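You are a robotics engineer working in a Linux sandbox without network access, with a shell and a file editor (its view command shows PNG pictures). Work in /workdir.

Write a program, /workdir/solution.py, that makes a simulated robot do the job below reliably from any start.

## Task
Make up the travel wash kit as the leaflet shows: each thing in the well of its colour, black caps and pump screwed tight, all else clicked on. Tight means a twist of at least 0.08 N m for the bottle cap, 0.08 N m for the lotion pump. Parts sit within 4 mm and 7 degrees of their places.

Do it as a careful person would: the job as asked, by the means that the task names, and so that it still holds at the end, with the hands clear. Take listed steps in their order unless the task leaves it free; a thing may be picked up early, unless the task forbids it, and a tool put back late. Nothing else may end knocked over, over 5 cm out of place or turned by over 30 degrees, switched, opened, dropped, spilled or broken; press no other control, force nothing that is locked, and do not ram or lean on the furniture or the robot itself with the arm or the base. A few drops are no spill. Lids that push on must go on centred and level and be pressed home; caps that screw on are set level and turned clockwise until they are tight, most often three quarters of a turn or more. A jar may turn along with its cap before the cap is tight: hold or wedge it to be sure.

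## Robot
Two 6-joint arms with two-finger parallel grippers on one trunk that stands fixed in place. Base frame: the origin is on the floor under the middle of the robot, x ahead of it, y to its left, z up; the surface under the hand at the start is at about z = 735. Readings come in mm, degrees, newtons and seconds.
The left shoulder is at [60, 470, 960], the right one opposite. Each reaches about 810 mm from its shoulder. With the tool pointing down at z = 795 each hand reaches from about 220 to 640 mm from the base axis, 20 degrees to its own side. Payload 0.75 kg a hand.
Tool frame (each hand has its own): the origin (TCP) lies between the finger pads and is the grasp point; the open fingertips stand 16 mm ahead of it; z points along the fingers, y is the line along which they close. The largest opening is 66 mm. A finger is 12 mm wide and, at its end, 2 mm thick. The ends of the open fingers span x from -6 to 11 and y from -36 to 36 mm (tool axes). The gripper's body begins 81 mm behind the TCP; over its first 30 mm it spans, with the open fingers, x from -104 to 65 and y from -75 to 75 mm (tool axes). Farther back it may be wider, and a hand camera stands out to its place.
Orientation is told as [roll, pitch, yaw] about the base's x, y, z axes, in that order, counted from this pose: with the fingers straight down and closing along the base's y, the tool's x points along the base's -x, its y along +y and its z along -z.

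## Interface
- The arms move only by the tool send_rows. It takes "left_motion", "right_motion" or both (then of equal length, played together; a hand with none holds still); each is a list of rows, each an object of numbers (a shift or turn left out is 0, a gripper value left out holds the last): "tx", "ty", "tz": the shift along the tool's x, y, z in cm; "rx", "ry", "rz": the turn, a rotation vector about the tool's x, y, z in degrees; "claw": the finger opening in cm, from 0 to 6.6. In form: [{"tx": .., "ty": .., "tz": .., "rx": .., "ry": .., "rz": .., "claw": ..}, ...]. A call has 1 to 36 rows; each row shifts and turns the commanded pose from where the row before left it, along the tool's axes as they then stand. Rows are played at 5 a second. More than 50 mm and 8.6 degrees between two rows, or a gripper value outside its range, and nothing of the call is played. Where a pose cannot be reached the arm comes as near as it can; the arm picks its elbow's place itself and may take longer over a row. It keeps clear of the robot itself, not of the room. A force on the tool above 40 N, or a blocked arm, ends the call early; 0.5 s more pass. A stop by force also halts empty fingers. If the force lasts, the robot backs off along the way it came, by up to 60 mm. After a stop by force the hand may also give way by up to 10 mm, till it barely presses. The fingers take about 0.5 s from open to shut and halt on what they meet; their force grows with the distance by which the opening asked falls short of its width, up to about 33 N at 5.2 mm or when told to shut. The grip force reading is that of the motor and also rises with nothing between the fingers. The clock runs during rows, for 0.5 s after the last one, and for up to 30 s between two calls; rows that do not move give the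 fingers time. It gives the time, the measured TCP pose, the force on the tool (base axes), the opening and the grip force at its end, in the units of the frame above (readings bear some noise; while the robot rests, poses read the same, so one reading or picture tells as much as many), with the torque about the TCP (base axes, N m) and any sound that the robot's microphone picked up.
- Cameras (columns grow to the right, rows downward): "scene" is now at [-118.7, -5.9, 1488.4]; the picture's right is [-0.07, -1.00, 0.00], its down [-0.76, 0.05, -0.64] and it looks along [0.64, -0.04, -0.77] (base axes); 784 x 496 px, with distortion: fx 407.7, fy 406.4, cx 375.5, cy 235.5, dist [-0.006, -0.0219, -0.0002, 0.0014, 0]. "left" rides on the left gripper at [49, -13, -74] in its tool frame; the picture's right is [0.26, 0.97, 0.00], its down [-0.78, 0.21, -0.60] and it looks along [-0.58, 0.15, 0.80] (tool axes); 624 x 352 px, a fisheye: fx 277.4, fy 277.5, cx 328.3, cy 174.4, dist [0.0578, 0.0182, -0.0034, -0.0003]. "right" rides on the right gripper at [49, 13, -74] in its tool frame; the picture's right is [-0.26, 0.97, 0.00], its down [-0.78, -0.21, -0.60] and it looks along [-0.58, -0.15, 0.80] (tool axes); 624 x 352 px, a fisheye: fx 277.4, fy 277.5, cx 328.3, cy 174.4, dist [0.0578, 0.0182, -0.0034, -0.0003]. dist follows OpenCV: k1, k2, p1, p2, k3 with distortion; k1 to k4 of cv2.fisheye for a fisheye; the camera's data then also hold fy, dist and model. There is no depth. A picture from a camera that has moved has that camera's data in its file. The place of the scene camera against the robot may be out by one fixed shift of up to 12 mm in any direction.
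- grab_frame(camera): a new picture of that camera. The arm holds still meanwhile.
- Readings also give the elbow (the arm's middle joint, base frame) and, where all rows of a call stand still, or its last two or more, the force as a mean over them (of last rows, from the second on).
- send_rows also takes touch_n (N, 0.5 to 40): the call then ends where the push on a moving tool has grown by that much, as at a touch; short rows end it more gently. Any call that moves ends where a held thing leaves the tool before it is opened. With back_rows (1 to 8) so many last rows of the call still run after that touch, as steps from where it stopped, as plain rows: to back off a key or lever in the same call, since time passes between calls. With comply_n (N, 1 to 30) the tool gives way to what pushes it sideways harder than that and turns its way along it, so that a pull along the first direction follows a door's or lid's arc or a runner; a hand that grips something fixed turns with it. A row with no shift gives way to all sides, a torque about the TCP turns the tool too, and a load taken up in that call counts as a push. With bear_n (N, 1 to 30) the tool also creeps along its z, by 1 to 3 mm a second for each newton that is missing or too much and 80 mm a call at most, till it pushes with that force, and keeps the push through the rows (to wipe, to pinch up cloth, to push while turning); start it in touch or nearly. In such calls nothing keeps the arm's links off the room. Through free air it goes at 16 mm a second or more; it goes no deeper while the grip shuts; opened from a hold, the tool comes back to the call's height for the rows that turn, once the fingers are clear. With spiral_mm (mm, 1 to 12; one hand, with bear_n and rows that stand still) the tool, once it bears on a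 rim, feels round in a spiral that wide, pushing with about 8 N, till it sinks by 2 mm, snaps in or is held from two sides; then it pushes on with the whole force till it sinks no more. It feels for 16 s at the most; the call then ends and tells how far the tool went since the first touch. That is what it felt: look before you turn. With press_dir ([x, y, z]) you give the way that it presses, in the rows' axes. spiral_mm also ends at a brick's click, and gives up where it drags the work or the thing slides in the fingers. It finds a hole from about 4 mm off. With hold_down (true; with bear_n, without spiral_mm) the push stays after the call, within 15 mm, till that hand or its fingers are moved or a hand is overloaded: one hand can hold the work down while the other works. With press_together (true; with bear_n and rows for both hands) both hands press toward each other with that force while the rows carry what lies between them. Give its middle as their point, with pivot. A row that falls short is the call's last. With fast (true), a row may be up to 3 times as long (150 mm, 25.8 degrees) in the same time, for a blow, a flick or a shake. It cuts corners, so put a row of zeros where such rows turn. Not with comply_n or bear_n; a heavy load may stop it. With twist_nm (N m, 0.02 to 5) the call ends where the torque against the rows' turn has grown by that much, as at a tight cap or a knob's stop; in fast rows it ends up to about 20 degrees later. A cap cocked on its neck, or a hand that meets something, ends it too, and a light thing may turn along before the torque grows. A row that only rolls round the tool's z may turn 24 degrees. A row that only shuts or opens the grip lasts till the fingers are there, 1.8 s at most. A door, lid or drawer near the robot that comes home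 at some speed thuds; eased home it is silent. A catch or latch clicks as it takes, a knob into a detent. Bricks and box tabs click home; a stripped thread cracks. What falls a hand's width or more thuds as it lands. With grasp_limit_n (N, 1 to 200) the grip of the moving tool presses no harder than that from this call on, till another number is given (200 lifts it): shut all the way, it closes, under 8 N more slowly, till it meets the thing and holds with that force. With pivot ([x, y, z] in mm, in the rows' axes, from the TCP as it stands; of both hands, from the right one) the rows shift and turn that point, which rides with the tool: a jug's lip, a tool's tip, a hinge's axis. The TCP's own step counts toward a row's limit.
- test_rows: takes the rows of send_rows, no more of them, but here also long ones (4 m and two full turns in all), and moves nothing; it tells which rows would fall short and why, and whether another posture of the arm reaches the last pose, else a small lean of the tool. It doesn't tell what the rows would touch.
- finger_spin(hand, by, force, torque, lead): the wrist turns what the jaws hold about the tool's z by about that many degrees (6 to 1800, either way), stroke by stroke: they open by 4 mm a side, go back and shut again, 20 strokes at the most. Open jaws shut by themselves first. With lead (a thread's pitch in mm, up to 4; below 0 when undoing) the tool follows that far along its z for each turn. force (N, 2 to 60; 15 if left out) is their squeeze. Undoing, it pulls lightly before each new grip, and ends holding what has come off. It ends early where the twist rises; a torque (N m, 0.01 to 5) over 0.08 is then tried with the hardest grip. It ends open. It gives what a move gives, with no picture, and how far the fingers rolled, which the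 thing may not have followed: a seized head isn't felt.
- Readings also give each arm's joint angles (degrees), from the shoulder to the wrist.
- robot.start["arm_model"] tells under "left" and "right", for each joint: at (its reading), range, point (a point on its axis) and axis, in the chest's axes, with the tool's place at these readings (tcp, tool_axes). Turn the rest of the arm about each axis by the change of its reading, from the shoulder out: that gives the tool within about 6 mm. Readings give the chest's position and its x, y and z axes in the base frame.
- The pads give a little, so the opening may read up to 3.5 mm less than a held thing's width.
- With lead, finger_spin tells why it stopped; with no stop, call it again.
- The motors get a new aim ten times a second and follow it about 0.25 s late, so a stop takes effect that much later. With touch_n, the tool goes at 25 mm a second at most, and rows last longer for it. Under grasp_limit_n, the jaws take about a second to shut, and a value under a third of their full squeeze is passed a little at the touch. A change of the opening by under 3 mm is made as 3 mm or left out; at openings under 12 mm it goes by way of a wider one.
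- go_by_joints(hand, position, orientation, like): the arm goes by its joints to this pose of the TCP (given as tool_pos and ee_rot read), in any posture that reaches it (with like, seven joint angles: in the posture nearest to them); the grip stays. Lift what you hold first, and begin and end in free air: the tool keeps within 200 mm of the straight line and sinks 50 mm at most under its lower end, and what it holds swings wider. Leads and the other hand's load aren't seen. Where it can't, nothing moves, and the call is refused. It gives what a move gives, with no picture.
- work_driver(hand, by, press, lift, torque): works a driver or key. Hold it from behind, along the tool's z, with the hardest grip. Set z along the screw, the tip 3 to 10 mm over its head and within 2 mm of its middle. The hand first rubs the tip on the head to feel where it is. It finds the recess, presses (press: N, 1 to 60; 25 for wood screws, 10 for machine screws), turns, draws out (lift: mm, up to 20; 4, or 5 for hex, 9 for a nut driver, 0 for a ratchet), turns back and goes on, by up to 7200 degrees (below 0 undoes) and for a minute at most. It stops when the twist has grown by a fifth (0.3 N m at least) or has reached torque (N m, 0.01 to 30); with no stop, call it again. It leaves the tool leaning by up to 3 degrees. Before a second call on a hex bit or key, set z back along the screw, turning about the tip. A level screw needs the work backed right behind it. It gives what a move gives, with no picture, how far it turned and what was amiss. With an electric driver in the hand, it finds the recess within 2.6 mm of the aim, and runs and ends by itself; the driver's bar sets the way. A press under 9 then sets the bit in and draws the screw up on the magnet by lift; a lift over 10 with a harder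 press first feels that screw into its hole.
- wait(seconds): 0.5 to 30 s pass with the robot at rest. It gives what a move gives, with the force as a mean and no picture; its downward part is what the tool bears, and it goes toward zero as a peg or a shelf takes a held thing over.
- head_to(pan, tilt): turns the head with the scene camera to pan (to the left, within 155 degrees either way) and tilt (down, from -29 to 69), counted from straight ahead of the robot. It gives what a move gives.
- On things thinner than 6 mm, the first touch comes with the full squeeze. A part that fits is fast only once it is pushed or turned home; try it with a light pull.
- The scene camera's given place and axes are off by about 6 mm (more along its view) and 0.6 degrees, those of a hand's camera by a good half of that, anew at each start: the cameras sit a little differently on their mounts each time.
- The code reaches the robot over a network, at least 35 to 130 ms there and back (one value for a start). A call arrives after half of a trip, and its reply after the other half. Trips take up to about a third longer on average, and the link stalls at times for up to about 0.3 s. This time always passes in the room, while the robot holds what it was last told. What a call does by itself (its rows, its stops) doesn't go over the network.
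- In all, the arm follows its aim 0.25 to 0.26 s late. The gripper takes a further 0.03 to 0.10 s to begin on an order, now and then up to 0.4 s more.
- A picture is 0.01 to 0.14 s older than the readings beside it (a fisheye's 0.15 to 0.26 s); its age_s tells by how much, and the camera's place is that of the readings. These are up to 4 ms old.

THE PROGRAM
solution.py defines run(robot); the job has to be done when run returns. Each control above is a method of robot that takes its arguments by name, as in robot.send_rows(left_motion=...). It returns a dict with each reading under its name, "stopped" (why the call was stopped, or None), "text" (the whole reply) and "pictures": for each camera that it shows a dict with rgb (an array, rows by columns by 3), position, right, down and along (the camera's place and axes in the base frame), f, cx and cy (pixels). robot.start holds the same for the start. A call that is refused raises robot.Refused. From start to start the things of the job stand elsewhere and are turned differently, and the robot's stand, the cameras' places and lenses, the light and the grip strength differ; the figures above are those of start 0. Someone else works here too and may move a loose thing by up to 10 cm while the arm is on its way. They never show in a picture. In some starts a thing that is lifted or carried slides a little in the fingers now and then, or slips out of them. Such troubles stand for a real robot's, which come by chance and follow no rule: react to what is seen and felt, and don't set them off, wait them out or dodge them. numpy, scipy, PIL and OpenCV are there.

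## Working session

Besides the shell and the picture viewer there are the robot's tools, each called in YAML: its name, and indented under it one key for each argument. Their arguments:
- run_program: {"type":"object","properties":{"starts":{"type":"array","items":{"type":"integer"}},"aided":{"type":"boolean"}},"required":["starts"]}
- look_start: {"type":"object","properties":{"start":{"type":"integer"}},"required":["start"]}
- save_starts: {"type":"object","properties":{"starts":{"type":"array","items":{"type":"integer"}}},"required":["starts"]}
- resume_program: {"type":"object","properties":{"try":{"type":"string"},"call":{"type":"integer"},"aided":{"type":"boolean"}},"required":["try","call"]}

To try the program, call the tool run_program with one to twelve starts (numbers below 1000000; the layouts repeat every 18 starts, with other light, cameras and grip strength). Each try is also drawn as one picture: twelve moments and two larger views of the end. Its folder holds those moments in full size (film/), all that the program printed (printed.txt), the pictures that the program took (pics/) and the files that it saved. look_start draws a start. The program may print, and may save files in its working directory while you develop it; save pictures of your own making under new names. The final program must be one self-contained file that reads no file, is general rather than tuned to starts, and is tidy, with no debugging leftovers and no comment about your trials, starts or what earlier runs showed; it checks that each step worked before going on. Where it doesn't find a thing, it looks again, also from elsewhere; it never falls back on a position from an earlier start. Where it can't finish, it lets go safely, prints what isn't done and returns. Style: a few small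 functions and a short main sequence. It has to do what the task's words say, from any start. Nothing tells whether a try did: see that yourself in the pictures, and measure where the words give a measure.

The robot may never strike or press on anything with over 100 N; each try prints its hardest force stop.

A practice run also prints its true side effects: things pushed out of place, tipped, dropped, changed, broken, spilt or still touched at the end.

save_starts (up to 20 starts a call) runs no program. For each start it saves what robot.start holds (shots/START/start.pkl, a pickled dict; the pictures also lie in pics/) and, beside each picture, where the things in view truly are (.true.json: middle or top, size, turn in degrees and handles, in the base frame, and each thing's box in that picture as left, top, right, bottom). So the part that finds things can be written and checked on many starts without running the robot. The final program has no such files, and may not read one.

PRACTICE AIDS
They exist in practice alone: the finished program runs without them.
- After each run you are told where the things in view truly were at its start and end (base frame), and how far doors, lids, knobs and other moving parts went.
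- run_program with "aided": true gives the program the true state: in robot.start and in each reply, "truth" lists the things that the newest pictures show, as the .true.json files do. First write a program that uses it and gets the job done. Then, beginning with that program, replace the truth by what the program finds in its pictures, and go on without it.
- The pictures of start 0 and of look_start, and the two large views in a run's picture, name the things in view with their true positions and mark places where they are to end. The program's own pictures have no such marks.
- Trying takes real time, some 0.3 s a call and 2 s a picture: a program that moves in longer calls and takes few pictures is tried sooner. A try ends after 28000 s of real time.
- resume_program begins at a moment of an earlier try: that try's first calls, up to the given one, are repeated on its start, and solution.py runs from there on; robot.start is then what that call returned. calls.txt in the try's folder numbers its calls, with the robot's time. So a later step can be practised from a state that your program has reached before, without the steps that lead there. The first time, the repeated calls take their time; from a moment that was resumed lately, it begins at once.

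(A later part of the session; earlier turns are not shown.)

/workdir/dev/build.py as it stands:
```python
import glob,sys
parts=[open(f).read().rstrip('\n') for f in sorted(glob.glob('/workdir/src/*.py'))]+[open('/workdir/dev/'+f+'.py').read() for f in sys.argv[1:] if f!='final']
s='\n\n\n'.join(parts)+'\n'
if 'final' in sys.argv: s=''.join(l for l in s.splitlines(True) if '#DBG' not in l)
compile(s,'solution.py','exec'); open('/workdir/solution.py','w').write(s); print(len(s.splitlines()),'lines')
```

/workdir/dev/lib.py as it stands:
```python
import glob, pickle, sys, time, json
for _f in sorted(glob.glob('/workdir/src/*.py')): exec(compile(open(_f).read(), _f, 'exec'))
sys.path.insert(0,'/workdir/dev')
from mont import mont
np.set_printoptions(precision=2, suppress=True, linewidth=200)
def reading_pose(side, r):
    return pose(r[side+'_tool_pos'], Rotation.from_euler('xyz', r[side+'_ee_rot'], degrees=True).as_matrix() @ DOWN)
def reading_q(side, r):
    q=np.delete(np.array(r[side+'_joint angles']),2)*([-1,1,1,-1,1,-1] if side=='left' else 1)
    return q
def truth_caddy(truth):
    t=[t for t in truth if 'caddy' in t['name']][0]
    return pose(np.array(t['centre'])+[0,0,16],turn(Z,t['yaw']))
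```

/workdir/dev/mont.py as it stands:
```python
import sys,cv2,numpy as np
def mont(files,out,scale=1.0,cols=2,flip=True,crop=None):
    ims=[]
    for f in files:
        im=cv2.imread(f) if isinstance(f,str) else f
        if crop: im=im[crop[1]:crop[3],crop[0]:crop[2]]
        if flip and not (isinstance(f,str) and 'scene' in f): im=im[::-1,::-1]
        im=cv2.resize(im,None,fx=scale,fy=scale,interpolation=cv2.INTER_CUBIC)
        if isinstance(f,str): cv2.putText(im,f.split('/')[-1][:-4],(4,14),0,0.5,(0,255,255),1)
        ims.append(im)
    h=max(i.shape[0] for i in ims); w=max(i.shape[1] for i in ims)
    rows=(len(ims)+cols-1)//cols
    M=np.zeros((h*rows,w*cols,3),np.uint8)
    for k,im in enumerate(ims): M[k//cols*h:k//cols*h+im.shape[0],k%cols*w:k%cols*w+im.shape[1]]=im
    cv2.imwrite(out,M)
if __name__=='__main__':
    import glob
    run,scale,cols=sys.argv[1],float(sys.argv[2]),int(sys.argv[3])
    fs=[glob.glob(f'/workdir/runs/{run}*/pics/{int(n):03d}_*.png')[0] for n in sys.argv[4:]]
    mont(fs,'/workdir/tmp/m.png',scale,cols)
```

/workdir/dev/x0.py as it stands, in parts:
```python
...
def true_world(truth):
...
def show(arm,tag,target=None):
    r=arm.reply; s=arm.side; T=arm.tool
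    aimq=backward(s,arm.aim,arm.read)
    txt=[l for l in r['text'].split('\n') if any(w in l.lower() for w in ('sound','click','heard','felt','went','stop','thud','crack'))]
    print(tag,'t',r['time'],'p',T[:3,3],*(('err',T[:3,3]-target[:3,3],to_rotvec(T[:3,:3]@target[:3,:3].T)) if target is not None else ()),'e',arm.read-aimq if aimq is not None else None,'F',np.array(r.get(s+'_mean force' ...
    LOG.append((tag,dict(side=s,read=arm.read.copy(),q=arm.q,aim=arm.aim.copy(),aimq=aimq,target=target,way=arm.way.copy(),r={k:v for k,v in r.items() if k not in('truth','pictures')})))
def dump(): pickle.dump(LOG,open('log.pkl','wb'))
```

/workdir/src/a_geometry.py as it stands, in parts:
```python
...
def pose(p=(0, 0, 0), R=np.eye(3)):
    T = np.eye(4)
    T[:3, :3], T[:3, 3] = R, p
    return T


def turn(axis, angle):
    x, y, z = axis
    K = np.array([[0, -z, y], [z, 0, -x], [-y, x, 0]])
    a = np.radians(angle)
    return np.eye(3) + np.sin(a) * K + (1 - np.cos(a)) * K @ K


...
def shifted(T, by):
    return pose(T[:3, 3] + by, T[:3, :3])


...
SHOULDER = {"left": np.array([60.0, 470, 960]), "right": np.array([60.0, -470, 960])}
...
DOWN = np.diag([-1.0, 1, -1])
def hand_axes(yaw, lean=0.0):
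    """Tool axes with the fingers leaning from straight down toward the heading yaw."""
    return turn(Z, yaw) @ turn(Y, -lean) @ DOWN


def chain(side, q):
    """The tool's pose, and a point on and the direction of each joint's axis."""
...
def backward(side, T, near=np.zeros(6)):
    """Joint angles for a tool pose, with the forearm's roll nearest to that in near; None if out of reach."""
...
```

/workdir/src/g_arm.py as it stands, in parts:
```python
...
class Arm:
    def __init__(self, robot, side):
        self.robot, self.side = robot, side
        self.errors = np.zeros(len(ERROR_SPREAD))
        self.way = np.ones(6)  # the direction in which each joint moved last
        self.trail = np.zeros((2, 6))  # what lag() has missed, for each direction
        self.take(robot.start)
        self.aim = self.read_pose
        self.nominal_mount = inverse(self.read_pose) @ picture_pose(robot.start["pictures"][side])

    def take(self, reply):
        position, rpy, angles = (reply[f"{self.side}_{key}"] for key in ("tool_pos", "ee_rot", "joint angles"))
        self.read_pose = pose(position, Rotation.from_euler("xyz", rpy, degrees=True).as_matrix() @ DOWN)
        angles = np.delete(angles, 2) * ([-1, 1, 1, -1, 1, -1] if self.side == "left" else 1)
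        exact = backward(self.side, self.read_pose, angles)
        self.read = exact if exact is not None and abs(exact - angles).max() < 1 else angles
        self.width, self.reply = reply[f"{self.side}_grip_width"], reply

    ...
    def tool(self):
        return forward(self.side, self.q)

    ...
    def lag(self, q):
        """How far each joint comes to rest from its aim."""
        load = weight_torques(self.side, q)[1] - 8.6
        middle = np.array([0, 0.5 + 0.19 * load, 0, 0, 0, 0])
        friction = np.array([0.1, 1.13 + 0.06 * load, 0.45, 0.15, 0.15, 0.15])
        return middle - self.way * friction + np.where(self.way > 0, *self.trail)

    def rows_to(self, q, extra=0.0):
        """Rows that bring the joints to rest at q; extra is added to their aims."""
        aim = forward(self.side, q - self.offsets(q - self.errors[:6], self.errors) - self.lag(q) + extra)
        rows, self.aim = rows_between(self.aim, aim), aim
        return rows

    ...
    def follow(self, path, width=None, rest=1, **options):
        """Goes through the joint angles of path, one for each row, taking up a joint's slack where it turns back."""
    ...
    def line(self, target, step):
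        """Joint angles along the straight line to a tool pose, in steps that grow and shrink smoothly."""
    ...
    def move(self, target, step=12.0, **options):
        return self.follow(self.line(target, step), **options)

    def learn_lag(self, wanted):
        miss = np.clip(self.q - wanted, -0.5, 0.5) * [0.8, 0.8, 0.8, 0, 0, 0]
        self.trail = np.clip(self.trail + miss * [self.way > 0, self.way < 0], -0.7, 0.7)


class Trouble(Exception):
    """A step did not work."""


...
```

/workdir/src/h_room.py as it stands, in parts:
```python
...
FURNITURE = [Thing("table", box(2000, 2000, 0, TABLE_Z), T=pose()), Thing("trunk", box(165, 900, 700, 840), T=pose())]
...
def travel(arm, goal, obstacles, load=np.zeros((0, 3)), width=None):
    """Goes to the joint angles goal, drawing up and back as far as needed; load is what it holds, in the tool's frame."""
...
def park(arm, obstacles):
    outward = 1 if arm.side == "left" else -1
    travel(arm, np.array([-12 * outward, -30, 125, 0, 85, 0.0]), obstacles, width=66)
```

```bash
cd /workdir; cut -c1-200 runs/006_start0/printed.txt | grep -v '^left_\|^right_' | head -90
```

```text
   travel left share 0 spare 74.0 needed 25.0 rows 11
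park t 3.2 p [ 255.3  429.3 1020.6] e [ 0.63  0.04  0.12 -0.65 -0.18  0.52] F [ 7.7 -2.3  4.9] M [0.12 0.24 0.02] w 66.0 0.0 
   travel right share 0 spare 74.0 needed 25.0 rows 9
park t 6.0 p [ 256.1 -427.3 1020.9] e [-0.31  0.49 -0.23  0.55 -0.27 -0.22] F [7.1 2.1 1.5] M [-0.02 -0.3  -0.02] w 66.0 0.0 
   travel left share 0 spare 45.1 needed 25.0 rows 17
   fingers 66.0 [  0.15 -16.27  91.85] 0.95
   caddy 0.98
   travel left share 0 spare 22.9 needed 25.0 rows 13
   fingers 40.0 [  0.1  -16.25  91.79] 1.0
   caddy 0.93
   travel left share 0 spare 21.2 needed 25.0 rows 10
   fingers 66.0 [  0.12 -16.28  91.87] 0.99
   caddy 0.98
   travel left share 0 spare 39.9 needed 25.0 rows 6
   fingers 52.0 [  0.13 -16.23  91.75] 1.0
   caddy 0.97
   travel left share 0 spare 37.4 needed 25.0 rows 8
   fingers 66.0 [  0.11 -16.31  91.93] 0.95
   caddy 0.98
   travel left share 0 spare 40.8 needed 25.0 rows 21
   fingers 66.0 [  0.08 -16.29  92.01] 0.96
   caddy 0.99
   travel left share 0 spare 41.6 needed 25.0 rows 24
   travel right share 0 spare 74.0 needed 25.0 rows 13
   fingers 66.0 [ -1.28 -16.79  96.17] 0.98
   caddy 1.0
   travel right share 0 spare 23.4 needed 25.0 rows 18
   fingers 40.0 [ -1.29 -16.7   95.88] 0.91
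   caddy 0.99
   travel right share 0 spare 24.4 needed 25.0 rows 8
   fingers 66.0 [ -1.31 -16.79  96.18] 0.91
   caddy 1.0
   travel right share 0 spare 65.9 needed 25.0 rows 18
   fingers 52.0 [ -1.29 -16.76  96.05] 0.91
   caddy 0.98
   travel right share 0 spare 74.0 needed 25.0 rows 16
   fingers 66.0 [ -1.27 -16.85  96.19] 0.99
   caddy 0.99
   travel right share 0 spare 45.0 needed 25.0 rows 5
   fingers 66.0 [ -1.25 -16.84  96.22] 0.98
   caddy 1.0
   travel right share 0 spare 74.0 needed 25.0 rows 20
   errors left [-0.03 -0.19 -0.04 -0.37 -1.84  2.86 -0.    0.01 -0.06 -3.9   1.53  1.18  0.05  0.33  0.28] 6
   errors right [-0.04 -0.21  0.01  0.34 -1.54  1.35  0.03 -0.    0.07 -3.19 -0.32 -0.4  -0.11 -0.02 -0.02] 6
   misfit 0.47997414964498025 1.4949639106695827
caddy [ 5.89 -0.93  0.  ] 0.42061878398772024 38.9
STATE 
   travel left share 0 spare 28.2 needed 25.0 rows 21
above t 79.6 p [476.72 -32.91 846.98] err [ 1.01 -0.34  2.99] [0.16 0.25 0.18] e [ 0.15 -0.12 -0.56 -0.17  1.28  0.01] F [-10.2  12.3   1. ] M [0.19 0.18 0.  ] w 8.7 0.1 
down t 81.2 p [475.57 -32.41 840.57] err [-0.19 -1.19  1.59] [ 0.23  0.17 -0.25] e [ 0.05 -0.06 -1.32  0.03  1.07  0.12] F [ 2.5 -2.8  3.7] M [ 0.23  0.14 -0.03] w 8.7 0.0 
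down t 82.8 p [473.81 -30.32 832.35] err [-0.84  0.9   1.37] [ 0.31  0.23 -0.25] e [ 0.09 -0.29 -0.9  -0.34  0.77  0.54] F [ 2.7 -2.4  3.8] M [0.22 0.23 0.03] w 8.7 0.1 
 fix t 83.8 p [473.62 -30.03 829.55] err [-1.03  1.2  -1.43] [ 0.31  0.23 -0.24] e [ 0.12 -0.28 -0.67 -0.34  0.35  0.55] F [ 2.3 -2.2  3. ] M [ 0.2   0.16 -0.04] w 8.7 0.0 
 fix t 84.9 p [476.25 -32.31 833.63] err [ 1.6  -1.09  2.65] [-0.22 -0.22  0.34] e [ 0.07 -0.21 -0.06  0.16  0.31 -0.38] F [-4.7  6.7  3.2] M [0.17 0.21 0.  ] w 8.7 0.1 
down t 86.7 p [474.51 -31.67 822.35] err [-0.64  1.13 -0.64] [0.37 0.32 0.15] e [ 0.08 -0.22 -0.99  0.25  0.71 -0.36] F [ 1.  -2.2  3.9] M [ 0.26  0.15 -0.04] w 8.7 0.0 
down t 88.3 p [477.57 -34.42 818.02] err [ 0.87 -1.58  3.04] [-0.17  0.16 -0.08] e [-0.05 -0.09 -0.42 -0.26  0.86  0.16] F [-9.8  9.9  2. ] M [ 0.24  0.1  -0.03] w 8.7 0.1 
 fix t 89.7 p [475.11 -31.23 814.37] err [-1.59  1.61 -0.61] [ 0.13  0.42 -0.17] e [ 0.17  2.04 -0.44 -0.68  0.27  0.67] F [ 13.7 -16.   -4.4] M [0.2  0.2  0.01] w 8.7 0.0 
 fix t 90.8 p [476.43 -32.85 817.11] err [-0.27 -0.01  2.12] [ 0.07 -0.1  -0.09] e [ 0.04 -0.35  0.09 -0.03  0.34  0.16] F [-6.   8.4  2.7] M [0.07 0.15 0.03] w 8.7 0.2 
down t 92.4 p [476.05 -33.77 810.61] err [0.18 0.22 3.63] [ 0.   -0.03  0.06] e [ 0.09 -0.47  0.03 -0.08  0.52  0.06] F [-6.2  7.5  2.6] M [ 0.17  0.18 -0.01] w 8.7 0.0 
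down t 94.2 p [474.21 -31.24 796.22] err [-2.27  1.22 -2.76] [0.58 0.38 0.11] e [-0.2  -0.31 -0.82  0.46  0.6  -0.58] F [ 2.  -2.5  2.8] M [ 0.22  0.13 -0.03] w 8.7 0.2 
 fix t 95.6 p [476.92 -32.96 801.41] err [ 0.45 -0.5   2.43] [-0.05  0.02 -0.07] e [-0.14  2.22 -0.28 -0.    0.53  0.04] F [ 3.4 -5.5 -5.3] M [ 0.27  0.1  -0.01] w 8.7 0.0 
 fix t 96.7 p [476.21 -31.6  797.87] err [-0.27  0.85 -1.11] [ 0.35  0.04 -0.04] e [ 0.07 -0.26 -0.87  0.12  0.39  0.05] F [ 2.7 -1.2  2.9] M [0.18 0.21 0.01] w 8.7 0.0 
push8 t 97.9 p [475.07 -30.82 791.23] err [-0.65  1.75 -0.75] [0.47 0.51 0.12] e [ 0.16 -0.3  -0.99  0.06  0.94  0.13] F [ 2.31 -2.5   3.5 ] M [ 0.25  0.11 -0.03] w 8.7 0.0 
push4 t 99.1 p [474.97 -31.02 786.76] err [-0.75  1.55 -1.22] [ 0.37  0.17 -0.07] e [ 0.11 -0.38 -0.62 -0.07  0.37 -0.07] F [ 2.61 -2.87  7.96] M [0.26 0.32 0.05] w 8.8 0.1 
push2 t 100.4 p [475.67 -32.31 786.78] err [-0.05  0.25  0.8 ] [0.17 0.24 0.13] e [ 0.1  -0.32 -0.25  0.14  0.71  0.02] F [-8.55 10.84  3.83] M [0.17 0.2  0.01] w 8.7 0.1 
push0 t 101.8 p [475.57 -32.31 786.78] err [-0.14  0.26  2.8 ] [0.11 0.3  0.18] e [ 0.11 -0.54 -1.1   0.04  0.89 -0.28] F [-2.18  3.32  6.86] M [ 0.27  0.09 -0.03] w 8.8 0.0 
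push-2 t 103.0 p [475.69 -32.4  786.68] err [-0.03  0.17  4.7 ] [ 0.18  0.22 -0.16] e [ 0.15 -0.71 -1.16 -0.42  1.12  0.23] F [-4.04  5.02  9.05] M [0.2  0.29 0.06] w 8.8 0.6 
push-4 t 104.2 p [475.96 -32.9  786.91] err [ 0.24 -0.33  6.93] [ 0.01 -0.04 -0.12] e [ 0.1  -0.97 -0.99 -0.2   0.92  0.32] F [-3.82  4.99 10.56] M [ 0.12  0.16 -0.01] w 8.8 0.6 
push-8 t 105.3 p [476.36 -33.39 786.93] err [ 0.64 -0.82 10.95] [-0.13 -0.18 -0.12] e [ 0.09 -1.36 -0.98 -0.18  1.1   0.3 ] F [-6.23  8.19 13.55] M [0.24 0.27 0.02] w 8.7 0.1 
push-12 t 106.5 p [477.15 -34.08 786.66] err [ 1.44 -1.51 14.68] [-0.28 -0.31 -0.12] e [ 0.11 -1.63 -1.14 -0.17  1.33  0.31] F [-12.24  14.69  17.28] M [0.19 0.28 0.01] w 8.7 0.0 
push-16 t 107.7 p [478.06 -35.35 786.61] err [ 2.34 -2.78 18.62] [-0.63 -0.52 -0.16] e [ 0.12 -1.91 -1.24 -0.32  1.31  0.46] F [-11.9   14.78  19.51] M [0.34 0.35 0.02] w 8.7 0.2 
push-20 t 108.8 p [478.55 -35.83 786.64] err [ 2.83 -3.26 22.66] [-0.85 -0.72 -0.16] e [ 0.13 -2.35 -1.07 -0.3   1.29  0.45] F [-12.48  15.16  21.22] M [0.27 0.32 0.02] w 8.7 0.1 
up t 112.0 p [475.62 -34.21 825.92] err [-0.1  -1.64  1.94] [-0.18  0.03 -0.24] e [ 0.06  2.35 -0.41 -0.49  0.12  0.52] F [ 3.3 -5.3 -4.8] M [-0.18 -0.19  0.  ] w 8.7 0.0 
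caddy now [0.44 0.36 0.01] [ 0.   -0.02  0.03] 0.9883268482490273
   travel left share 0 spare 21.8 needed 25.0 rows 21
   travel right share 0 spare 32.2 needed 25.0 rows 16
above t 122.3 p [ 476.63 -107.62  845.57] err [-0.16  0.33  1.59] [-0.3  0.   0.1] e [ 0.01 -0.65  0.18 -0.31  0.72  0.46] F [-8.  -7.3  2.7] M [-0.21  0.29  0.  ] w 8.1 0.0 
down t 123.9 p [ 475.39 -107.03  837.74] err [-0.89  0.05 -1.25] [-0.25  0.46 -0.02] e [-0.06 -0.37 -0.7   0.02  0.73  0.11] F [0.6 0.5 4.9] M [-0.21  0.27  0.02] w 8.1 0.0 
down t 125.2 p [ 475.46 -108.78  830.45] err [-0.75 -0.7  -0.53] [-0.13  0.3   0.16] e [ 0.02 -0.42 -0.63  0.65  0.46 -0.47] F [1.2 1.7 4.7] M [-0.25  0.19  0.01] w 8.1 0.0 
 fix t 126.4 p [ 477.74 -106.71  833.19] err [1.53 1.38 2.21] [ 0.2  -0.07  0.16] e [-0.14 -0.4  -0.03  0.68  0.43 -0.79] F [-7.1 -5.7  1.9] M [0.   0.07 0.01] w 8.1 0.1 
 fix t 127.6 p [ 476.36 -108.29  830.86] err [ 0.15 -0.21 -0.12] [-0.07  0.22  0.16] e [-0.17 -0.35 -0.82  0.69  0.48 -0.83] F [1.  1.5 3.1] M [-0.03  0.02 -0.03] w 8.1 0.1 
down t 129.0 p [ 475.19 -109.08  823.54] err [-0.51 -0.84  0.55] [-0.21  0.37  0.16] e [-0.18 -0.51 -0.75  0.69  0.78 -0.83] F [2.2 0.3 4.1] M [-0.2   0.26 -0.01] w 8.1 0.0 
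down t 130.3 p [ 473.62 -110.48  814.52] err [-2.28 -1.82 -0.46] [-0.28  0.44  0.15] e [-0.2  -0.74 -0.35  0.61  0.54 -0.71] F [1.2 0.4 4. ] M [-0.19  0.29  0.01] w 8.1 0.1 
 fix t 131.5 p [ 476.41 -108.18  814.44] err [ 0.5   0.47 -0.54] [-0.07  0.23  0.06] e [-0.24 -0.47  0.07  0.51  0.53 -0.53] F [-6.9 -6.7  3.4] M [-0.03  0.08 -0.05] w 8.1 0.1 
 fix t 132.7 p [ 476.3  -108.49  815.45] err [0.4  0.16 0.47] [-0.    0.15  0.06] e [-0.26  1.83 -0.66  0.54  0.46 -0.57] F [10.3  8.  -5.5] M [-0.07  0.1   0.  ] w 8.1 0.1 
down t 134.2 p [ 474.86 -109.17  805.09] err [-2.68 -0.57 -1.89] [-0.42  0.58  0.25] e [ 0.13 -0.64 -0.35  0.52  0.75 -0.6 ] F [-1.6 -2.7  3.4] M [-0.18  0.28 -0.02] w 8.1 0.0 
down t 135.8 p [ 475.98 -106.19  799.39] err [-0.77  0.32  0.41] [-0.23  0.63  0.24] e [-0.25 -0.6   0.    1.18  1.18 -1.25] F [-7.4 -6.9  4.1] M [-0.18  0.28 -0.01] w 8.1 0.0 
 fix t 137.0 p [ 475.32 -104.55  799.33] err [-1.43  1.95  0.34] [0.06 0.22 0.1 ] e [-0.03  1.84 -0.54  0.49  0.43 -0.28] F [11.2  8.2 -5.4] M [-0.19  0.27 -0.05] w 8.1 0.1 
 fix t 138.0 p [ 476.53 -105.76  799.23] err [-0.22  0.74  0.24] [ 0.07  0.22 -0.1 ] e [ 0.15  1.86 -0.57  0.46  0.43 -0.23] F [ 5.2  4.2 -5.8] M [0.06 0.03 0.  ] w 8.1 0.1 
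near t 139.9 p [ 477.51 -107.4   788.91] err [0.71 0.54 0.93] [-0.09  0.22  0.14] e [ 0.04 -0.55 -0.81  0.68  0.76 -0.49] F [0.77 1.51 4.11] M [-0.21  0.29 -0.03] w 8.1 0.2 
bear3 t 142.1 p [ 478.41 -107.32  786.43] err [ 1.61  0.63 -1.55] [ 0.05 -0.07  0.19] e [-0.   -0.2  -0.76  0.62  0.05 -0.56] F [-1.96 -0.97  7.52] M [ 0.05 -0.06  0.  ] w 8.1 0.0 
```

```bash
cd /workdir
cat > dev/d1.py <<'EOF'
exec(open('dev/lib.py').read())
LOG=pickle.load(open('runs/006_start0/log.pkl','rb'))
def tau(side,q,F,M):
    T,p,ax=chain(side,q); return -(np.cross(ax,T[:3,3]-p)@F/1000+ax@M)
for tag,d in LOG:
    if tag=='scene': continue
    s=d['side']; r=d['r']; F=np.array(r.get(s+'_mean force',r[s+'_contact_force'])); M=np.array(r[s+'_moment'])
    print(f'{tag:8}',d['read'].round(1),'e',d['read']-d['aimq'],'tau',tau(s,d['read'],F,M),d['way'].astype(int))
EOF
python3 dev/d1.py | cut -c1-190
```

```text
park     [-11.3 -29.9 125.6  -0.5  84.7   0.7] e [ 0.63  0.04  0.12 -0.65 -0.18  0.52] tau [0.12 0.23 3.03 0.09 1.33 0.02] [ 1 -1  1  1 -1  1]
park     [ 11.6 -29.5 125.2   0.7  84.9  -0.4] e [-0.31  0.49 -0.23  0.55 -0.27 -0.22] tau [-0.09  0.14  2.43 -0.05  1.76 -0.02] [-1 -1  1  1  1 -1]
above    [-50.3  49.9  57.4   0.3  45.1  -3. ] e [ 0.15 -0.12 -0.56 -0.17  1.28  0.01] tau [-0.02 -1.51 -4.14  0.02 -3.    0.01] [-1  1 -1  1 -1 -1]
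down     [-50.3  50.1  58.3   0.2  44.   -2.5] e [ 0.05 -0.06 -1.32  0.03  1.07  0.12] tau [-0.06  2.59  2.15 -0.07  0.74 -0.05] [-1  1  1 -1 -1  1]
down     [-50.3  50.2  59.7   0.2  42.5  -2.5] e [ 0.09 -0.29 -0.9  -0.34  0.77  0.54] tau [-0.38  2.6   2.1  -0.03  0.67  0.04] [-1  1  1  1 -1 -1]
 fix     [-50.3  50.4  60.    0.2  42.1  -2.5] e [ 0.12 -0.28 -0.67 -0.34  0.35  0.55] tau [-0.19  2.1   1.75 -0.07  0.58 -0.04] [-1  1  1  1 -1 -1]
 fix     [-50.4  50.4  59.3   0.7  42.1  -3.4] e [ 0.07 -0.21 -0.06  0.16  0.31 -0.38] tau [-0.43  0.73 -1.32 -0.04 -1.4   0.02] [-1  1 -1  1 -1 -1]
down     [-50.4  51.5  59.2   0.5  41.9  -3.2] e [ 0.08 -0.22 -0.99  0.25  0.71 -0.36] tau [ 0.45  2.55  1.82  0.02  0.48 -0.06] [-1  1  1 -1 -1  1]
down     [-50.3  52.5  58.2  -0.1  41.3  -2.5] e [-0.05 -0.09 -0.42 -0.26  0.86  0.16] tau [ 0.82 -1.   -3.42  0.08 -2.51 -0.06] [ 1  1 -1 -1 -1  1]
 fix     [-50.2  52.1  59.6  -0.2  40.7  -2.3] e [ 0.17  2.04 -0.44 -0.68  0.27  0.67] tau [-0.21  0.07  4.16 -0.01  3.04  0.02] [-1 -1  1  1 -1 -1]
 fix     [-50.4  52.2  59.1   0.4  40.8  -2.8] e [ 0.04 -0.35  0.09 -0.03  0.34  0.16] tau [-0.52  0.07 -2.08 -0.02 -1.71  0.06] [-1  1 -1  1 -1 -1]
down     [-50.4  52.9  59.1   0.5  40.1  -3.1] e [ 0.09 -0.47  0.03 -0.08  0.52  0.06] tau [ 0.   -0.07 -2.09  0.03 -1.72  0.  ] [-1  1 -1  1 -1 -1]
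down     [-50.4  53.9  59.7   0.6  39.2  -3.2] e [-0.2  -0.31 -0.82  0.46  0.6  -0.58] tau [ 0.07  2.09  1.73 -0.05  0.57 -0.05] [ 1  1  1 -1 -1  1]
 fix     [-50.3  53.7  59.2   0.2  39.1  -2.6] e [-0.14  2.22 -0.28 -0.    0.53  0.04] tau [ 0.59 -2.65 -0.35  0.02  0.36 -0.05] [ 1 -1 -1 -1 -1  1]
 fix     [-50.3  53.9  59.5   0.6  39.   -2.9] e [ 0.07 -0.26 -0.87  0.12  0.39  0.05] tau [-0.85  2.04  1.58 -0.12  0.46  0.03] [-1  1  1  1 -1 -1]
push8    [-50.3  54.5  59.6   0.3  38.7  -2.9] e [ 0.16 -0.3  -0.99  0.06  0.94  0.13] tau [-0.08  2.58  2.04 -0.11  0.66 -0.06] [-1  1  1 -1 -1 -1]
push4    [-50.3  54.8  60.    0.4  37.7  -2.8] e [ 0.11 -0.38 -0.62 -0.07  0.37 -0.07] tau [-0.16  5.42  3.67  0.06  1.02  0.08] [-1  1  1  1 -1  1]
push2    [-50.4  55.1  59.5   0.4  37.8  -3. ] e [ 0.1  -0.32 -0.25  0.14  0.71  0.02] tau [-0.23 -0.25 -3.02  0.01 -2.35  0.03] [-1  1 -1 -1 -1 -1]
push0    [-50.3  55.1  59.5   0.3  37.8  -3. ] e [ 0.11 -0.54 -1.1   0.04  0.89 -0.28] tau [-0.26  3.46  1.05 -0.16 -0.33 -0.08] [-1  1  1 -1 -1  1]
push-2   [-50.3  55.1  59.5   0.1  37.8  -2.5] e [ 0.15 -0.71 -1.16 -0.42  1.12  0.23] tau [-0.12  4.35  1.02  0.1  -0.64  0.1 ] [-1  1  1  1 -1  1]
push-4   [-50.4  55.1  59.6   0.3  37.4  -2.7] e [ 0.1  -0.97 -0.99 -0.2   0.92  0.32] tau [-0.15  5.51  1.78  0.   -0.32  0.01] [-1  1  1  1 -1 -1]
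push-8   [-50.4  55.1  59.6   0.3  37.2  -2.7] e [ 0.09 -1.36 -0.98 -0.18  1.1   0.3 ] tau [-0.3   6.57  1.51  0.   -0.89  0.04] [-1  1  1  1 -1 -1]
push-12  [-50.4  55.3  59.4   0.3  37.   -2.7] e [ 0.11 -1.63 -1.14 -0.17  1.33  0.31] tau [ 0.01  7.45  0.27  0.09 -2.05  0.05] [-1  1  1  1 -1 -1]
push-16  [-50.3  55.4  59.3   0.2  36.6  -2.6] e [ 0.12 -1.91 -1.24 -0.32  1.31  0.46] tau [-0.2   8.79  1.01  0.02 -1.94  0.04] [-1  1  1  1 -1 -1]
push-20  [-50.3  55.4  59.3   0.2  36.2  -2.6] e [ 0.13 -2.35 -1.07 -0.3   1.29  0.45] tau [-0.07  9.87  1.53  0.06 -1.78  0.05] [-1  1  1  1 -1 -1]
up       [-50.4  51.5  58.8   0.   41.7  -2.5] e [ 0.06  2.35 -0.41 -0.49  0.12  0.52] tau [ 0.54 -1.98  0.19  0.08  0.9  -0.01] [-1 -1 -1  1  1 -1]
above    [41.1 30.9 93.4 -0.8 27.6 -1. ] e [ 0.01 -0.65  0.18 -0.31  0.72  0.46] tau [ 0.14 -0.16 -3.17 -0.01 -2.01 -0.01] [ 1  1 -1 -1 -1 -1]
down     [41.2 31.8 93.5 -0.3 26.9 -1.1] e [-0.06 -0.37 -0.7   0.02  0.73  0.11] tau [-0.01  2.44  1.59 -0.    0.25  0.01] [ 1  1  1  1 -1 -1]
down     [41.  32.4 94.2  0.1 25.4 -1.9] e [ 0.02 -0.42 -0.63  0.65  0.46 -0.47] tau [-0.28  2.53  1.98  0.01  0.49  0.04] [-1  1  1 -1 -1 -1]
 fix     [41.  32.4 93.7  0.2 25.4 -1.9] e [-0.14 -0.4  -0.03  0.68  0.43 -0.79] tau [-0.21 -0.2  -2.62 -0.06 -1.47 -0.01] [ 1  1 -1 -1 -1  1]
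 fix     [40.9 32.4 94.   0.2 25.4 -2. ] e [-0.17 -0.35 -0.82  0.69  0.48 -0.83] tau [-0.23  1.89  1.62 -0.05  0.56 -0.02] [ 1  1  1 -1 -1  1]
down     [41.  33.1 94.4  0.1 24.5 -1.9] e [-0.18 -0.51 -0.75  0.69  0.78 -0.83] tau [ 0.67  2.17  1.7   0.08  0.38 -0.02] [ 1  1  1 -1 -1  1]
down     [41.  33.9 95.1  0.1 23.2 -1.9] e [-0.2  -0.74 -0.35  0.61  0.54 -0.71] tau [ 0.25  2.    1.39  0.01  0.24 -0.01] [ 1  1  1 -1 -1  1]
 fix     [41.  34.3 94.4  0.  23.2 -1.7] e [-0.24 -0.47  0.07  0.51  0.53 -0.53] tau [ 0.34  0.34 -2.46 -0.01 -1.45 -0.06] [ 1  1 -1 -1 -1  1]
 fix     [41.  34.2 94.5  0.  23.1 -1.8] e [-0.26  1.83 -0.66  0.54  0.46 -0.57] tau [ 0.39 -1.19  2.8   0.05  1.65 -0.01] [ 1 -1  1 -1 -1  1]
down     [41.  35.3 94.6  0.2 22.5 -2.1] e [ 0.13 -0.64 -0.35  0.52  0.75 -0.6 ] tau [ 0.56  1.05 -0.33  0.03 -0.54 -0.04] [-1  1  1 -1 -1  1]
down     [41.1 36.4 93.9  0.5 22.  -2.1] e [-0.25 -0.6   0.    1.18  1.18 -1.25] tau [ 0.19  0.25 -2.76 -0.02 -1.74 -0.03] [ 1  1 -1 -1 -1  1]
 fix     [41.4 36.4 94.2 -0.2 21.2 -1.2] e [-0.03  1.84 -0.54  0.49  0.43 -0.28] tau [ 0.73 -1.01  3.06  0.03  1.59 -0.06] [ 1 -1  1 -1 -1  1]
 fix     [41.2 36.4 94.2 -0.2 21.2 -1.1] e [ 0.15  1.86 -0.57  0.46  0.43 -0.23] tau [ 0.14 -2.06  0.63 -0.03  0.64 -0.03] [-1 -1  1 -1 -1  1]
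near     [41.  37.6 94.2  0.2 20.  -2. ] e [ 0.04 -0.55 -0.81  0.68  0.76 -0.49] tau [-0.32  2.17  1.54 -0.09  0.31 -0.04] [-1  1  1 -1 -1 -1]
bear3    [40.9 38.  94.3  0.1 19.3 -2.1] e [-0.   -0.2  -0.76  0.62  0.05 -0.56] tau [-0.3   3.83  1.66 -0.04  0.42  0.  ] [-1  1  1 -1 -1 -1]
bear8    [40.9 38.  94.3  0.2 19.  -2.1] e [-0.03 -0.18 -0.73  0.69 -0.3  -0.64] tau [-0.29  5.05  1.28  0.01 -0.06  0.04] [-1  1  1 -1 -1 -1]
bear15   [40.9 38.1 94.3  0.2 18.5 -2.2] e [-0.02 -0.07 -0.74  0.73 -0.79 -0.67] tau [-0.47  7.18  0.84 -0.02 -0.75  0.03] [-1  1  1 -1 -1 -1]
bear22   [40.9 38.3 94.3  0.4 17.5 -2.3] e [-0.05  0.12 -0.78  0.87 -1.74 -0.81] tau [-0.2   9.63  0.6  -0.07 -1.14 -0.05] [-1  1  1 -1 -1 -1]
after    [40.9 38.3 94.3  0.4 17.5 -2.3] e [-0.05  0.12 -0.78  0.87 -1.74 -0.81] tau [ 0.26 10.4  -0.04 -0.02 -1.59 -0.04] [-1  1  1 -1 -1 -1]
up       [41.  36.2 94.3 -0.1 21.4 -1.6] e [-0.26  4.74  0.15  0.34 -2.95 -0.44] tau [-0.23 -2.92 -0.81 -0.07  0.16 -0.02] [ 1 -1 -1 -1  1  1]
```

```bash
cd /workdir && python3 - <<'EOF'
p='/workdir/src/g_arm.py'; s=open(p).read()
a=s.index("\n    def learn_lag"); b=s.index("\n\nclass Trouble"); s=s[:a]+s[b:]
s=s.replace("        self.trail = np.zeros((2, 6))  # what lag() has missed, for each direction\n","").replace(" + np.where(self.way > 0, *self.trail)","")
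open(p,'w').write(s)
EOF
cat > dev/x2.py <<'EOF'
def run(robot):
    arms=[Arm(robot,s) for s in ('left','right')]
    things,caddy,leaflet=true_world(robot.start['truth'])
    obs=FURNITURE+[t for t in things if t.T is not None]+[caddy,leaflet]
    for a in arms: park(a,obs)
    seed=int(caddy.T[0,3]+caddy.T[1,3]); rng=np.random.default_rng(seed)
    a=arms[seed%2]; sg=1 if a.side=='left' else -1
    try:
      for r,lean in ((630,32),(540,15),(400,0)):
        az=-sg*(62 if r>600 else 55); rad=turn(Z,az)[:,0]; tan=np.cross(Z,rad)
        p0=SHOULDER[a.side]*[1,1,0]+rad*r+Z*860; R=hand_axes(az+10,lean)
        travel(a,backward(a.side,pose(p0+40*Z,R)),obs)
        for mode in ('vert','in','in+rot','out+rot','joints'):
            errs=[]
            for k in range(5):
                p=p0+rng.uniform(-6,6,3); drift=np.zeros(3)
                def at(h,off=0):
                    sl={'vert':0,'in':.25,'in+rot':.25,'out+rot':-.25,'joints':.25}[mode]
                    return pose(p+off+h*(Z+sl*rad+abs(sl)*.8*tan),turn(Z,h*.1*('rot' in mode))@R)
                a.move(at(38),12,rest=0)
                out=[]
                for h0,h in ((38,22),(22,10),(10,0)):
                    off=rng.uniform(-.7,.7,3)*[1,1,0] if h==10 else 0 if h==22 else off
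                    want=at(h,off); path=a.line(shifted(want,-drift),4)
                    if mode=='joints':
                        q=path[-1]; a.way=np.where(abs(q-a.q)>.02,np.sign(q-a.q),a.way); a.rows_to(q); qc=backward(a.side,a.aim,a.read)
                        like=np.insert(qc*([-1,1,1,-1,1,-1] if sg>0 else 1),2,0)
                        t0=a.reply['time']
                        a.take(robot.go_by_joints(hand=a.side,position=a.aim[:3,3].tolist(),orientation=Rotation.from_matrix(a.aim[:3,:3]@DOWN).as_euler('xyz',degrees=True).tolist(),like=like.tolist()))
                        if k==0: show(a,f'   gbj {a.reply["time"]-t0:.1f}',want)
                    else: a.follow(path)
                    e=a.tool[:3,3]-want[:3,3]; drift+=e*(1 if h==22 else .6); out.append([e@rad,e@tan,e[2]])
                    LOG.append((mode,dict(side=a.side,read=a.read.copy(),aim=a.aim.copy(),way=a.way.copy(),r={k:v for k,v in a.reply.items() if k not in('truth','pictures')})))
                errs.append(out)
            errs=np.array(errs); print(a.side,r,mode,'first mean',errs[:,0].mean(0),'sd',errs[:,0].std(0),'second rms',np.sqrt((errs[:,1]**2).mean(0)),'last rms',np.sqrt((errs[:,2]**2).mean(0)),'max',abs(errs[:,2]).max(0))
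    finally: dump()
EOF
python3 dev/build.py x0 x2
```

```text
824 lines
```

run_program:
  starts: [4,5]
  aided: true

```text
start 4: the program ran to its end; ended at 492 s after 305 calls; force stops 0; side effects: none; picture: runs/007_start4/film.png
truly, at the start (base frame, mm): wash kit caddy middle [499.0, 2.0, 751.0], turned -92.0 degrees; shampoo bottle middle [527.0, 221.0, 774.0], turned -1.0 degrees; conditioner bottle middle [447.0, 259.0, 774.0], turned 51.0 degrees; lotion bottle middle [389.0, 198.0, 774.0], turned 77.0 degrees; day cream pot middle [346.0, -245.0, 750.0], turned 160.0 degrees; night cream pot middle [315.0, 96.0, 750.0], turned -162.0 degrees; toothbrush handle middle [392.0, 20.0, 770.0], turned -21.0 degrees; lip balm middle [477.0, -256.0, 766.0], turned -94.0 degrees; bottle nozzle middle [288.0, 155.0, 743.0], turned 178.0 degrees; bottle cap middle [383.0, -69.0, 747.0], turned 141.0 degrees; bottle nozzle middle [488.0, 363.0, 743.0], turned -27.0 degrees; bottle cap middle [312.0, 256.0, 747.0], turned -108.0 degrees; pot lid middle [303.0, 318.0, 740.0], turned -47.0 degrees; pot lid middle [574.0, 293.0, 740.0], turned -128.0 degrees; lotion pump middle [477.0, -186.0, 750.0], turned 135.0 degrees; pump cover middle [454.0, -326.0, 747.0], turned 105.0 degrees
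truly, at the end (base frame, mm): wash kit caddy middle [499.0, 2.0, 751.0], turned -92.0 degrees; shampoo bottle middle [527.0, 221.0, 774.0], turned -1.0 degrees; conditioner bottle middle [447.0, 259.0, 774.0], turned 51.0 degrees; lotion bottle middle [389.0, 198.0, 774.0], turned 77.0 degrees; day cream pot middle [346.0, -245.0, 750.0], turned 160.0 degrees; night cream pot middle [315.0, 96.0, 750.0], turned -162.0 degrees; toothbrush handle middle [392.0, 20.0, 770.0], turned -21.0 degrees; lip balm middle [477.0, -256.0, 766.0], turned -94.0 degrees; bottle nozzle middle [288.0, 155.0, 743.0], turned 178.0 degrees; bottle cap middle [383.0, -69.0, 747.0], turned 141.0 degrees; bottle nozzle middle [488.0, 363.0, 743.0], turned -27.0 degrees; bottle cap middle [312.0, 256.0, 747.0], turned -108.0 degrees; pot lid middle [303.0, 318.0, 740.0], turned -47.0 degrees; pot lid middle [574.0, 293.0, 740.0], turned -128.0 degrees; lotion pump middle [477.0, -186.0, 750.0], turned 135.0 degrees; pump cover middle [454.0, -326.0, 747.0], turned 105.0 degrees
-7.91] sd [0.6  1.05 2.45] second rms [1.03 0.56 2.77] last rms [1.88 1.   5.89] max [2.44 1.83 9.21]
right 540 in first mean [-2.78  1.57 -6.9 ] sd [0.8  0.86 1.66] second rms [0.89 0.49 3.11] last rms [1.61 1.11 5.08] max [2.48 1.91 7.48]
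right 540 in+rot first mean [-2.86  0.84 -8.3 ] sd [0.64 0.53 1.21] second rms [0.77 1.2  2.59] last rms [1.23 0.76 4.24] max [1.88 1.1  5.81]
right 540 out+rot first mean [-3.53  1.25 -9.58] sd [0.63 0.63 0.33] second rms [1.22 1.25 0.59] last rms [1.01 0.8  0.91] max [1.37 1.68 1.55]
   gbj 0.9 t 318.9 p [365.9 -23.5 869.7] err [-2.56 -2.   -8.34] [-0.96  0.55  0.12] e [ 0.24  2.55 -0.12 -0.28  0.24  0.22] F [ 9.  12.8 -2. ] M [-0.22  0.08 -0.02] w 66.0 0.0 
   gbj 0.8 t 319.7 p [369.9 -24.2 870.7] err [1.12 0.6  4.66] [-0.59  0.38  0.23] e [ 0.13  2.2   0.52 -0.15  0.48 -0.03] F [-4.7 -4.3 -4.8] M [ 0.04 -0.08  0.02] w 66.0 0.0 
   gbj 0.9 t 320.6 p [368.5 -28.4 853.4] err [-0.49 -0.4  -2.64] [-0.87  0.73  0.17] e [ 0.14  0.25 -0.28 -0.03  0.37 -0.03] F [1.5 3.6 4.1] M [-0.22  0.11  0.08] w 66.0 0.1 
right 540 joints first mean [-2.66  0.87 -7.36] sd [0.27 0.14 0.82] second rms [0.56 0.35 3.39] last rms [0.77 0.39 3.36] max [1.03 0.81 4.15]
   travel right share 0 spare 52.6 needed 25.0 rows 5
right 400 vert first mean [-3.1  -0.15 -8.26] sd [0.31 0.7  0.44] second rms [1.1  0.53 5.15] last rms [1.52 0.6  3.79] max [2.02 0.76 6.37]
right 400 in first mean [-2.27 -0.39 -4.25] sd [0.79 0.71 2.21] second rms [1.25 0.95 4.51] last rms [0.44 0.94 1.42] max [0.9  1.87 2.71]
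right 400 in+rot first mean [-1.99 -0.45 -4.42] sd [0.65 0.76 2.37] second rms [1.24 0.79 4.1 ] last rms [1.01 1.12 3.32] max [1.64 2.17 4.81]
right 400 out+rot first mean [-2.7   0.44 -7.85] sd [0.7  0.31 0.75] second rms [1.2  0.72 4.44] last rms [1.14 0.68 1.84] max [2.24 0.95 2.67]
   gbj 0.9 t 473.1 p [ 281.8 -141.1  873.3] err [-1.78 -1.21 -3.56] [-0.55  0.48 -0.  ] e [ 0.17  1.73 -0.32 -0.05  0.31  0.17] F [ 5.4  8.3 -0.7] M [-0.22  0.08  0.02] w 66.0 0.1 
   gbj 0.8 t 473.9 p [ 283.6 -145.4  861.3] err [-0.34 -1.52 -3.56] [-1.    0.69 -0.1 ] e [ 0.13  0.06 -0.18  0.15  0.24  0.28] F [1.4 3.7 4.5] M [-0.15  0.19 -0.08] w 66.0 0.0 
   gbj 0.8 t 474.7 p [ 284.2 -147.   856.7] err [0.06 0.07 1.84] [-0.54  0.25  0.1 ] e [ 0.21  1.6  -0.03  0.03  0.03  0.23] F [ 4.6  8.2 -0.6] M [-0.15  0.16 -0.03] w 66.0 0.0 
right 400 joints first mean [-2.07  0.7  -3.28] sd [0.26 0.31 0.96] second rms [1.31 0.34 4.08] last rms [0.37 0.22 1.72] max [0.78 0.35 2.65]

start 5: the program ran to its end; ended at 495 s after 305 calls; force stops 0; side effects: none; picture: runs/007_start5/film.png
truly, at the start (base frame, mm): wash kit caddy middle [502.0, 42.0, 751.0], turned -91.0 degrees; shampoo bottle middle [487.0, 232.0, 774.0], turned -165.0 degrees; conditioner bottle middle [542.0, 296.0, 774.0], turned -58.0 degrees; lotion bottle middle [307.0, 297.0, 774.0], turned -65.0 degrees; day cream pot middle [394.0, -113.0, 750.0], turned 116.0 degrees; night cream pot middle [347.0, -246.0, 750.0], turned 59.0 degrees; toothbrush handle middle [310.0, 73.0, 770.0], turned 63.0 degrees; lip balm middle [318.0, -324.0, 766.0], turned -74.0 degrees; bottle nozzle middle [389.0, 138.0, 743.0], turned 52.0 degrees; bottle cap middle [311.0, -106.0, 747.0], turned -50.0 degrees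; bottle nozzle middle [401.0, 245.0, 743.0], turned -107.0 degrees; bottle cap middle [701.0, 323.0, 747.0], turned -101.0 degrees; pot lid middle [400.0, 354.0, 740.0], turned -43.0 degrees; pot lid middle [299.0, 162.0, 740.0], turned 41.0 degrees; lotion pump middle [662.0, -260.0, 750.0], turned 126.0 degrees; pump cover middle [381.0, -38.0, 747.0], turned -106.0 degrees
truly, at the end (base frame, mm): wash kit caddy middle [502.0, 42.0, 751.0], turned -91.0 degrees; shampoo bottle middle [487.0, 232.0, 774.0], turned -165.0 degrees; conditioner bottle middle [542.0, 296.0, 774.0], turned -58.0 degrees; lotion bottle middle [307.0, 297.0, 774.0], turned -65.0 degrees; day cream pot middle [394.0, -113.0, 750.0], turned 116.0 degrees; night cream pot middle [347.0, -246.0, 750.0], turned 59.0 degrees; toothbrush handle middle [310.0, 73.0, 770.0], turned 63.0 degrees; lip balm middle [318.0, -324.0, 766.0], turned -74.0 degrees; bottle nozzle middle [389.0, 138.0, 743.0], turned 52.0 degrees; bottle cap middle [311.0, -106.0, 747.0], turned -50.0 degrees; bottle nozzle middle [401.0, 245.0, 743.0], turned -107.0 degrees; bottle cap middle [701.0, 323.0, 747.0], turned -101.0 degrees; pot lid middle [400.0, 354.0, 740.0], turned -43.0 degrees; pot lid middle [299.0, 162.0, 740.0], turned 41.0 degrees; lotion pump middle [662.0, -260.0, 750.0], turned 126.0 degrees; pump cover middle [381.0, -38.0, 747.0], turned -106.0 degrees
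 first mean [ -3.86  -0.06 -10.82] sd [0.64 0.42 0.78] second rms [1.23 0.62 3.82] last rms [1.21 0.86 4.15] max [2.35 1.36 5.99]
left 540 in first mean [-3.71 -0.17 -7.89] sd [0.35 0.41 1.14] second rms [2.06 0.66 6.07] last rms [1.49 0.36 5.32] max [2.28 0.53 6.81]
left 540 in+rot first mean [-3.6  -0.44 -7.28] sd [0.3  0.74 1.89] second rms [1.76 0.5  5.19] last rms [1.66 0.79 4.7 ] max [2.35 1.08 6.87]
left 540 out+rot first mean [-3.32 -0.17 -9.3 ] sd [0.22 0.58 0.57] second rms [1.22 0.68 1.04] last rms [1.03 0.76 3.01] max [1.72 1.05 6.56]
   gbj 0.9 t 323.2 p [371.8  27.2 880.2] err [-1.01  2.39 -5.49] [0.7  0.29 0.08] e [ 0.09  2.22 -0.05  0.05  0.16 -0.01] F [  8.7 -11.4  -1. ] M [0.21 0.23 0.01] w 66.1 0.0 
   gbj 0.8 t 324.0 p [367.9  26.7 868.4] err [-1.56  0.66 -5.29] [1.06 0.92 0.12] e [ 0.11  0.36 -0.01 -0.03  0.24  0.1 ] F [-3.1  3.4  1. ] M [-0.12 -0.16 -0.03] w 66.1 0.1 
   gbj 0.9 t 324.9 p [366.8  27.4 863.8] err [0.41 0.46 0.11] [1.19 0.79 0.17] e [ 0.14  2.69 -0.38 -0.13  0.7   0.04] F [  7.4 -10.8  -2.7] M [0.17 0.15 0.02] w 66.1 0.2 
left 540 joints first mean [-2.8   0.83 -5.52] sd [0.25 0.34 1.38] second rms [0.81 0.72 4.53] last rms [0.66 0.39 3.09] max [1.09 0.6  4.96]
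   travel left share 0 spare 31.9 needed 25.0 rows 6
left 400 vert first mean [-3.83 -0.27 -8.46] sd [0.42 0.25 0.57] second rms [1.57 0.55 4.37] last rms [1.21 0.31 5.26] max [1.73 0.48 6.88]
left 400 in first mean [-2.22 -0.2  -2.28] sd [0.38 0.68 0.38] second rms [1.96 0.58 5.95] last rms [0.6  0.93 1.28] max [0.86 1.32 2.06]
left 400 in+rot first mean [-1.96 -0.29 -1.87] sd [0.47 0.45 0.35] second rms [1.99 0.46 6.22] last rms [0.21 0.54 0.76] max [0.42 0.85 1.02]
left 400 out+rot first mean [-3.34 -0.61 -7.89] sd [0.69 0.5  0.61] second rms [0.44 0.62 0.53] last rms [0.85 0.87 0.75] max [1.23 1.16 1.2 ]
   gbj 0.9 t 476.4 p [298.3 145.  883.7] err [-1.11  1.93 -3.53] [0.71 0.57 0.2 ] e [ 0.15  1.8  -0.41  0.1   0.54  0.03] F [ 5.5 -6.9  1.1] M [ 0.27  0.11 -0.03] w 66.1 0.0 
   gbj 0.8 t 477.2 p [294.6 146.5 870.8] err [-0.7   1.79 -4.43] [1.2  0.78 0.1 ] e [ 0.16  0.13 -0.1  -0.07  0.32  0.08] F [ 1.6 -0.8  4.7] M [0.22 0.26 0.03] w 66.1 0.0 
   gbj 0.9 t 478.1 p [291.3 145.1 867.3] err [-0.93 -0.51  2.07] [ 0.92  0.64 -0.  ] e [ 0.01  1.8  -0.27  0.17  0.61  0.06] F [ 6.2 -8.  -1.1] M [ 0.23  0.23 -0.02] w 66.1 0.0 
left 400 joints first mean [-2.6   0.3  -3.39] sd [0.41 0.12 2.25] second rms [1.39 0.25 4.75] last rms [0.54 0.61 2.73] max [1.1  1.05 5.4 ]
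```

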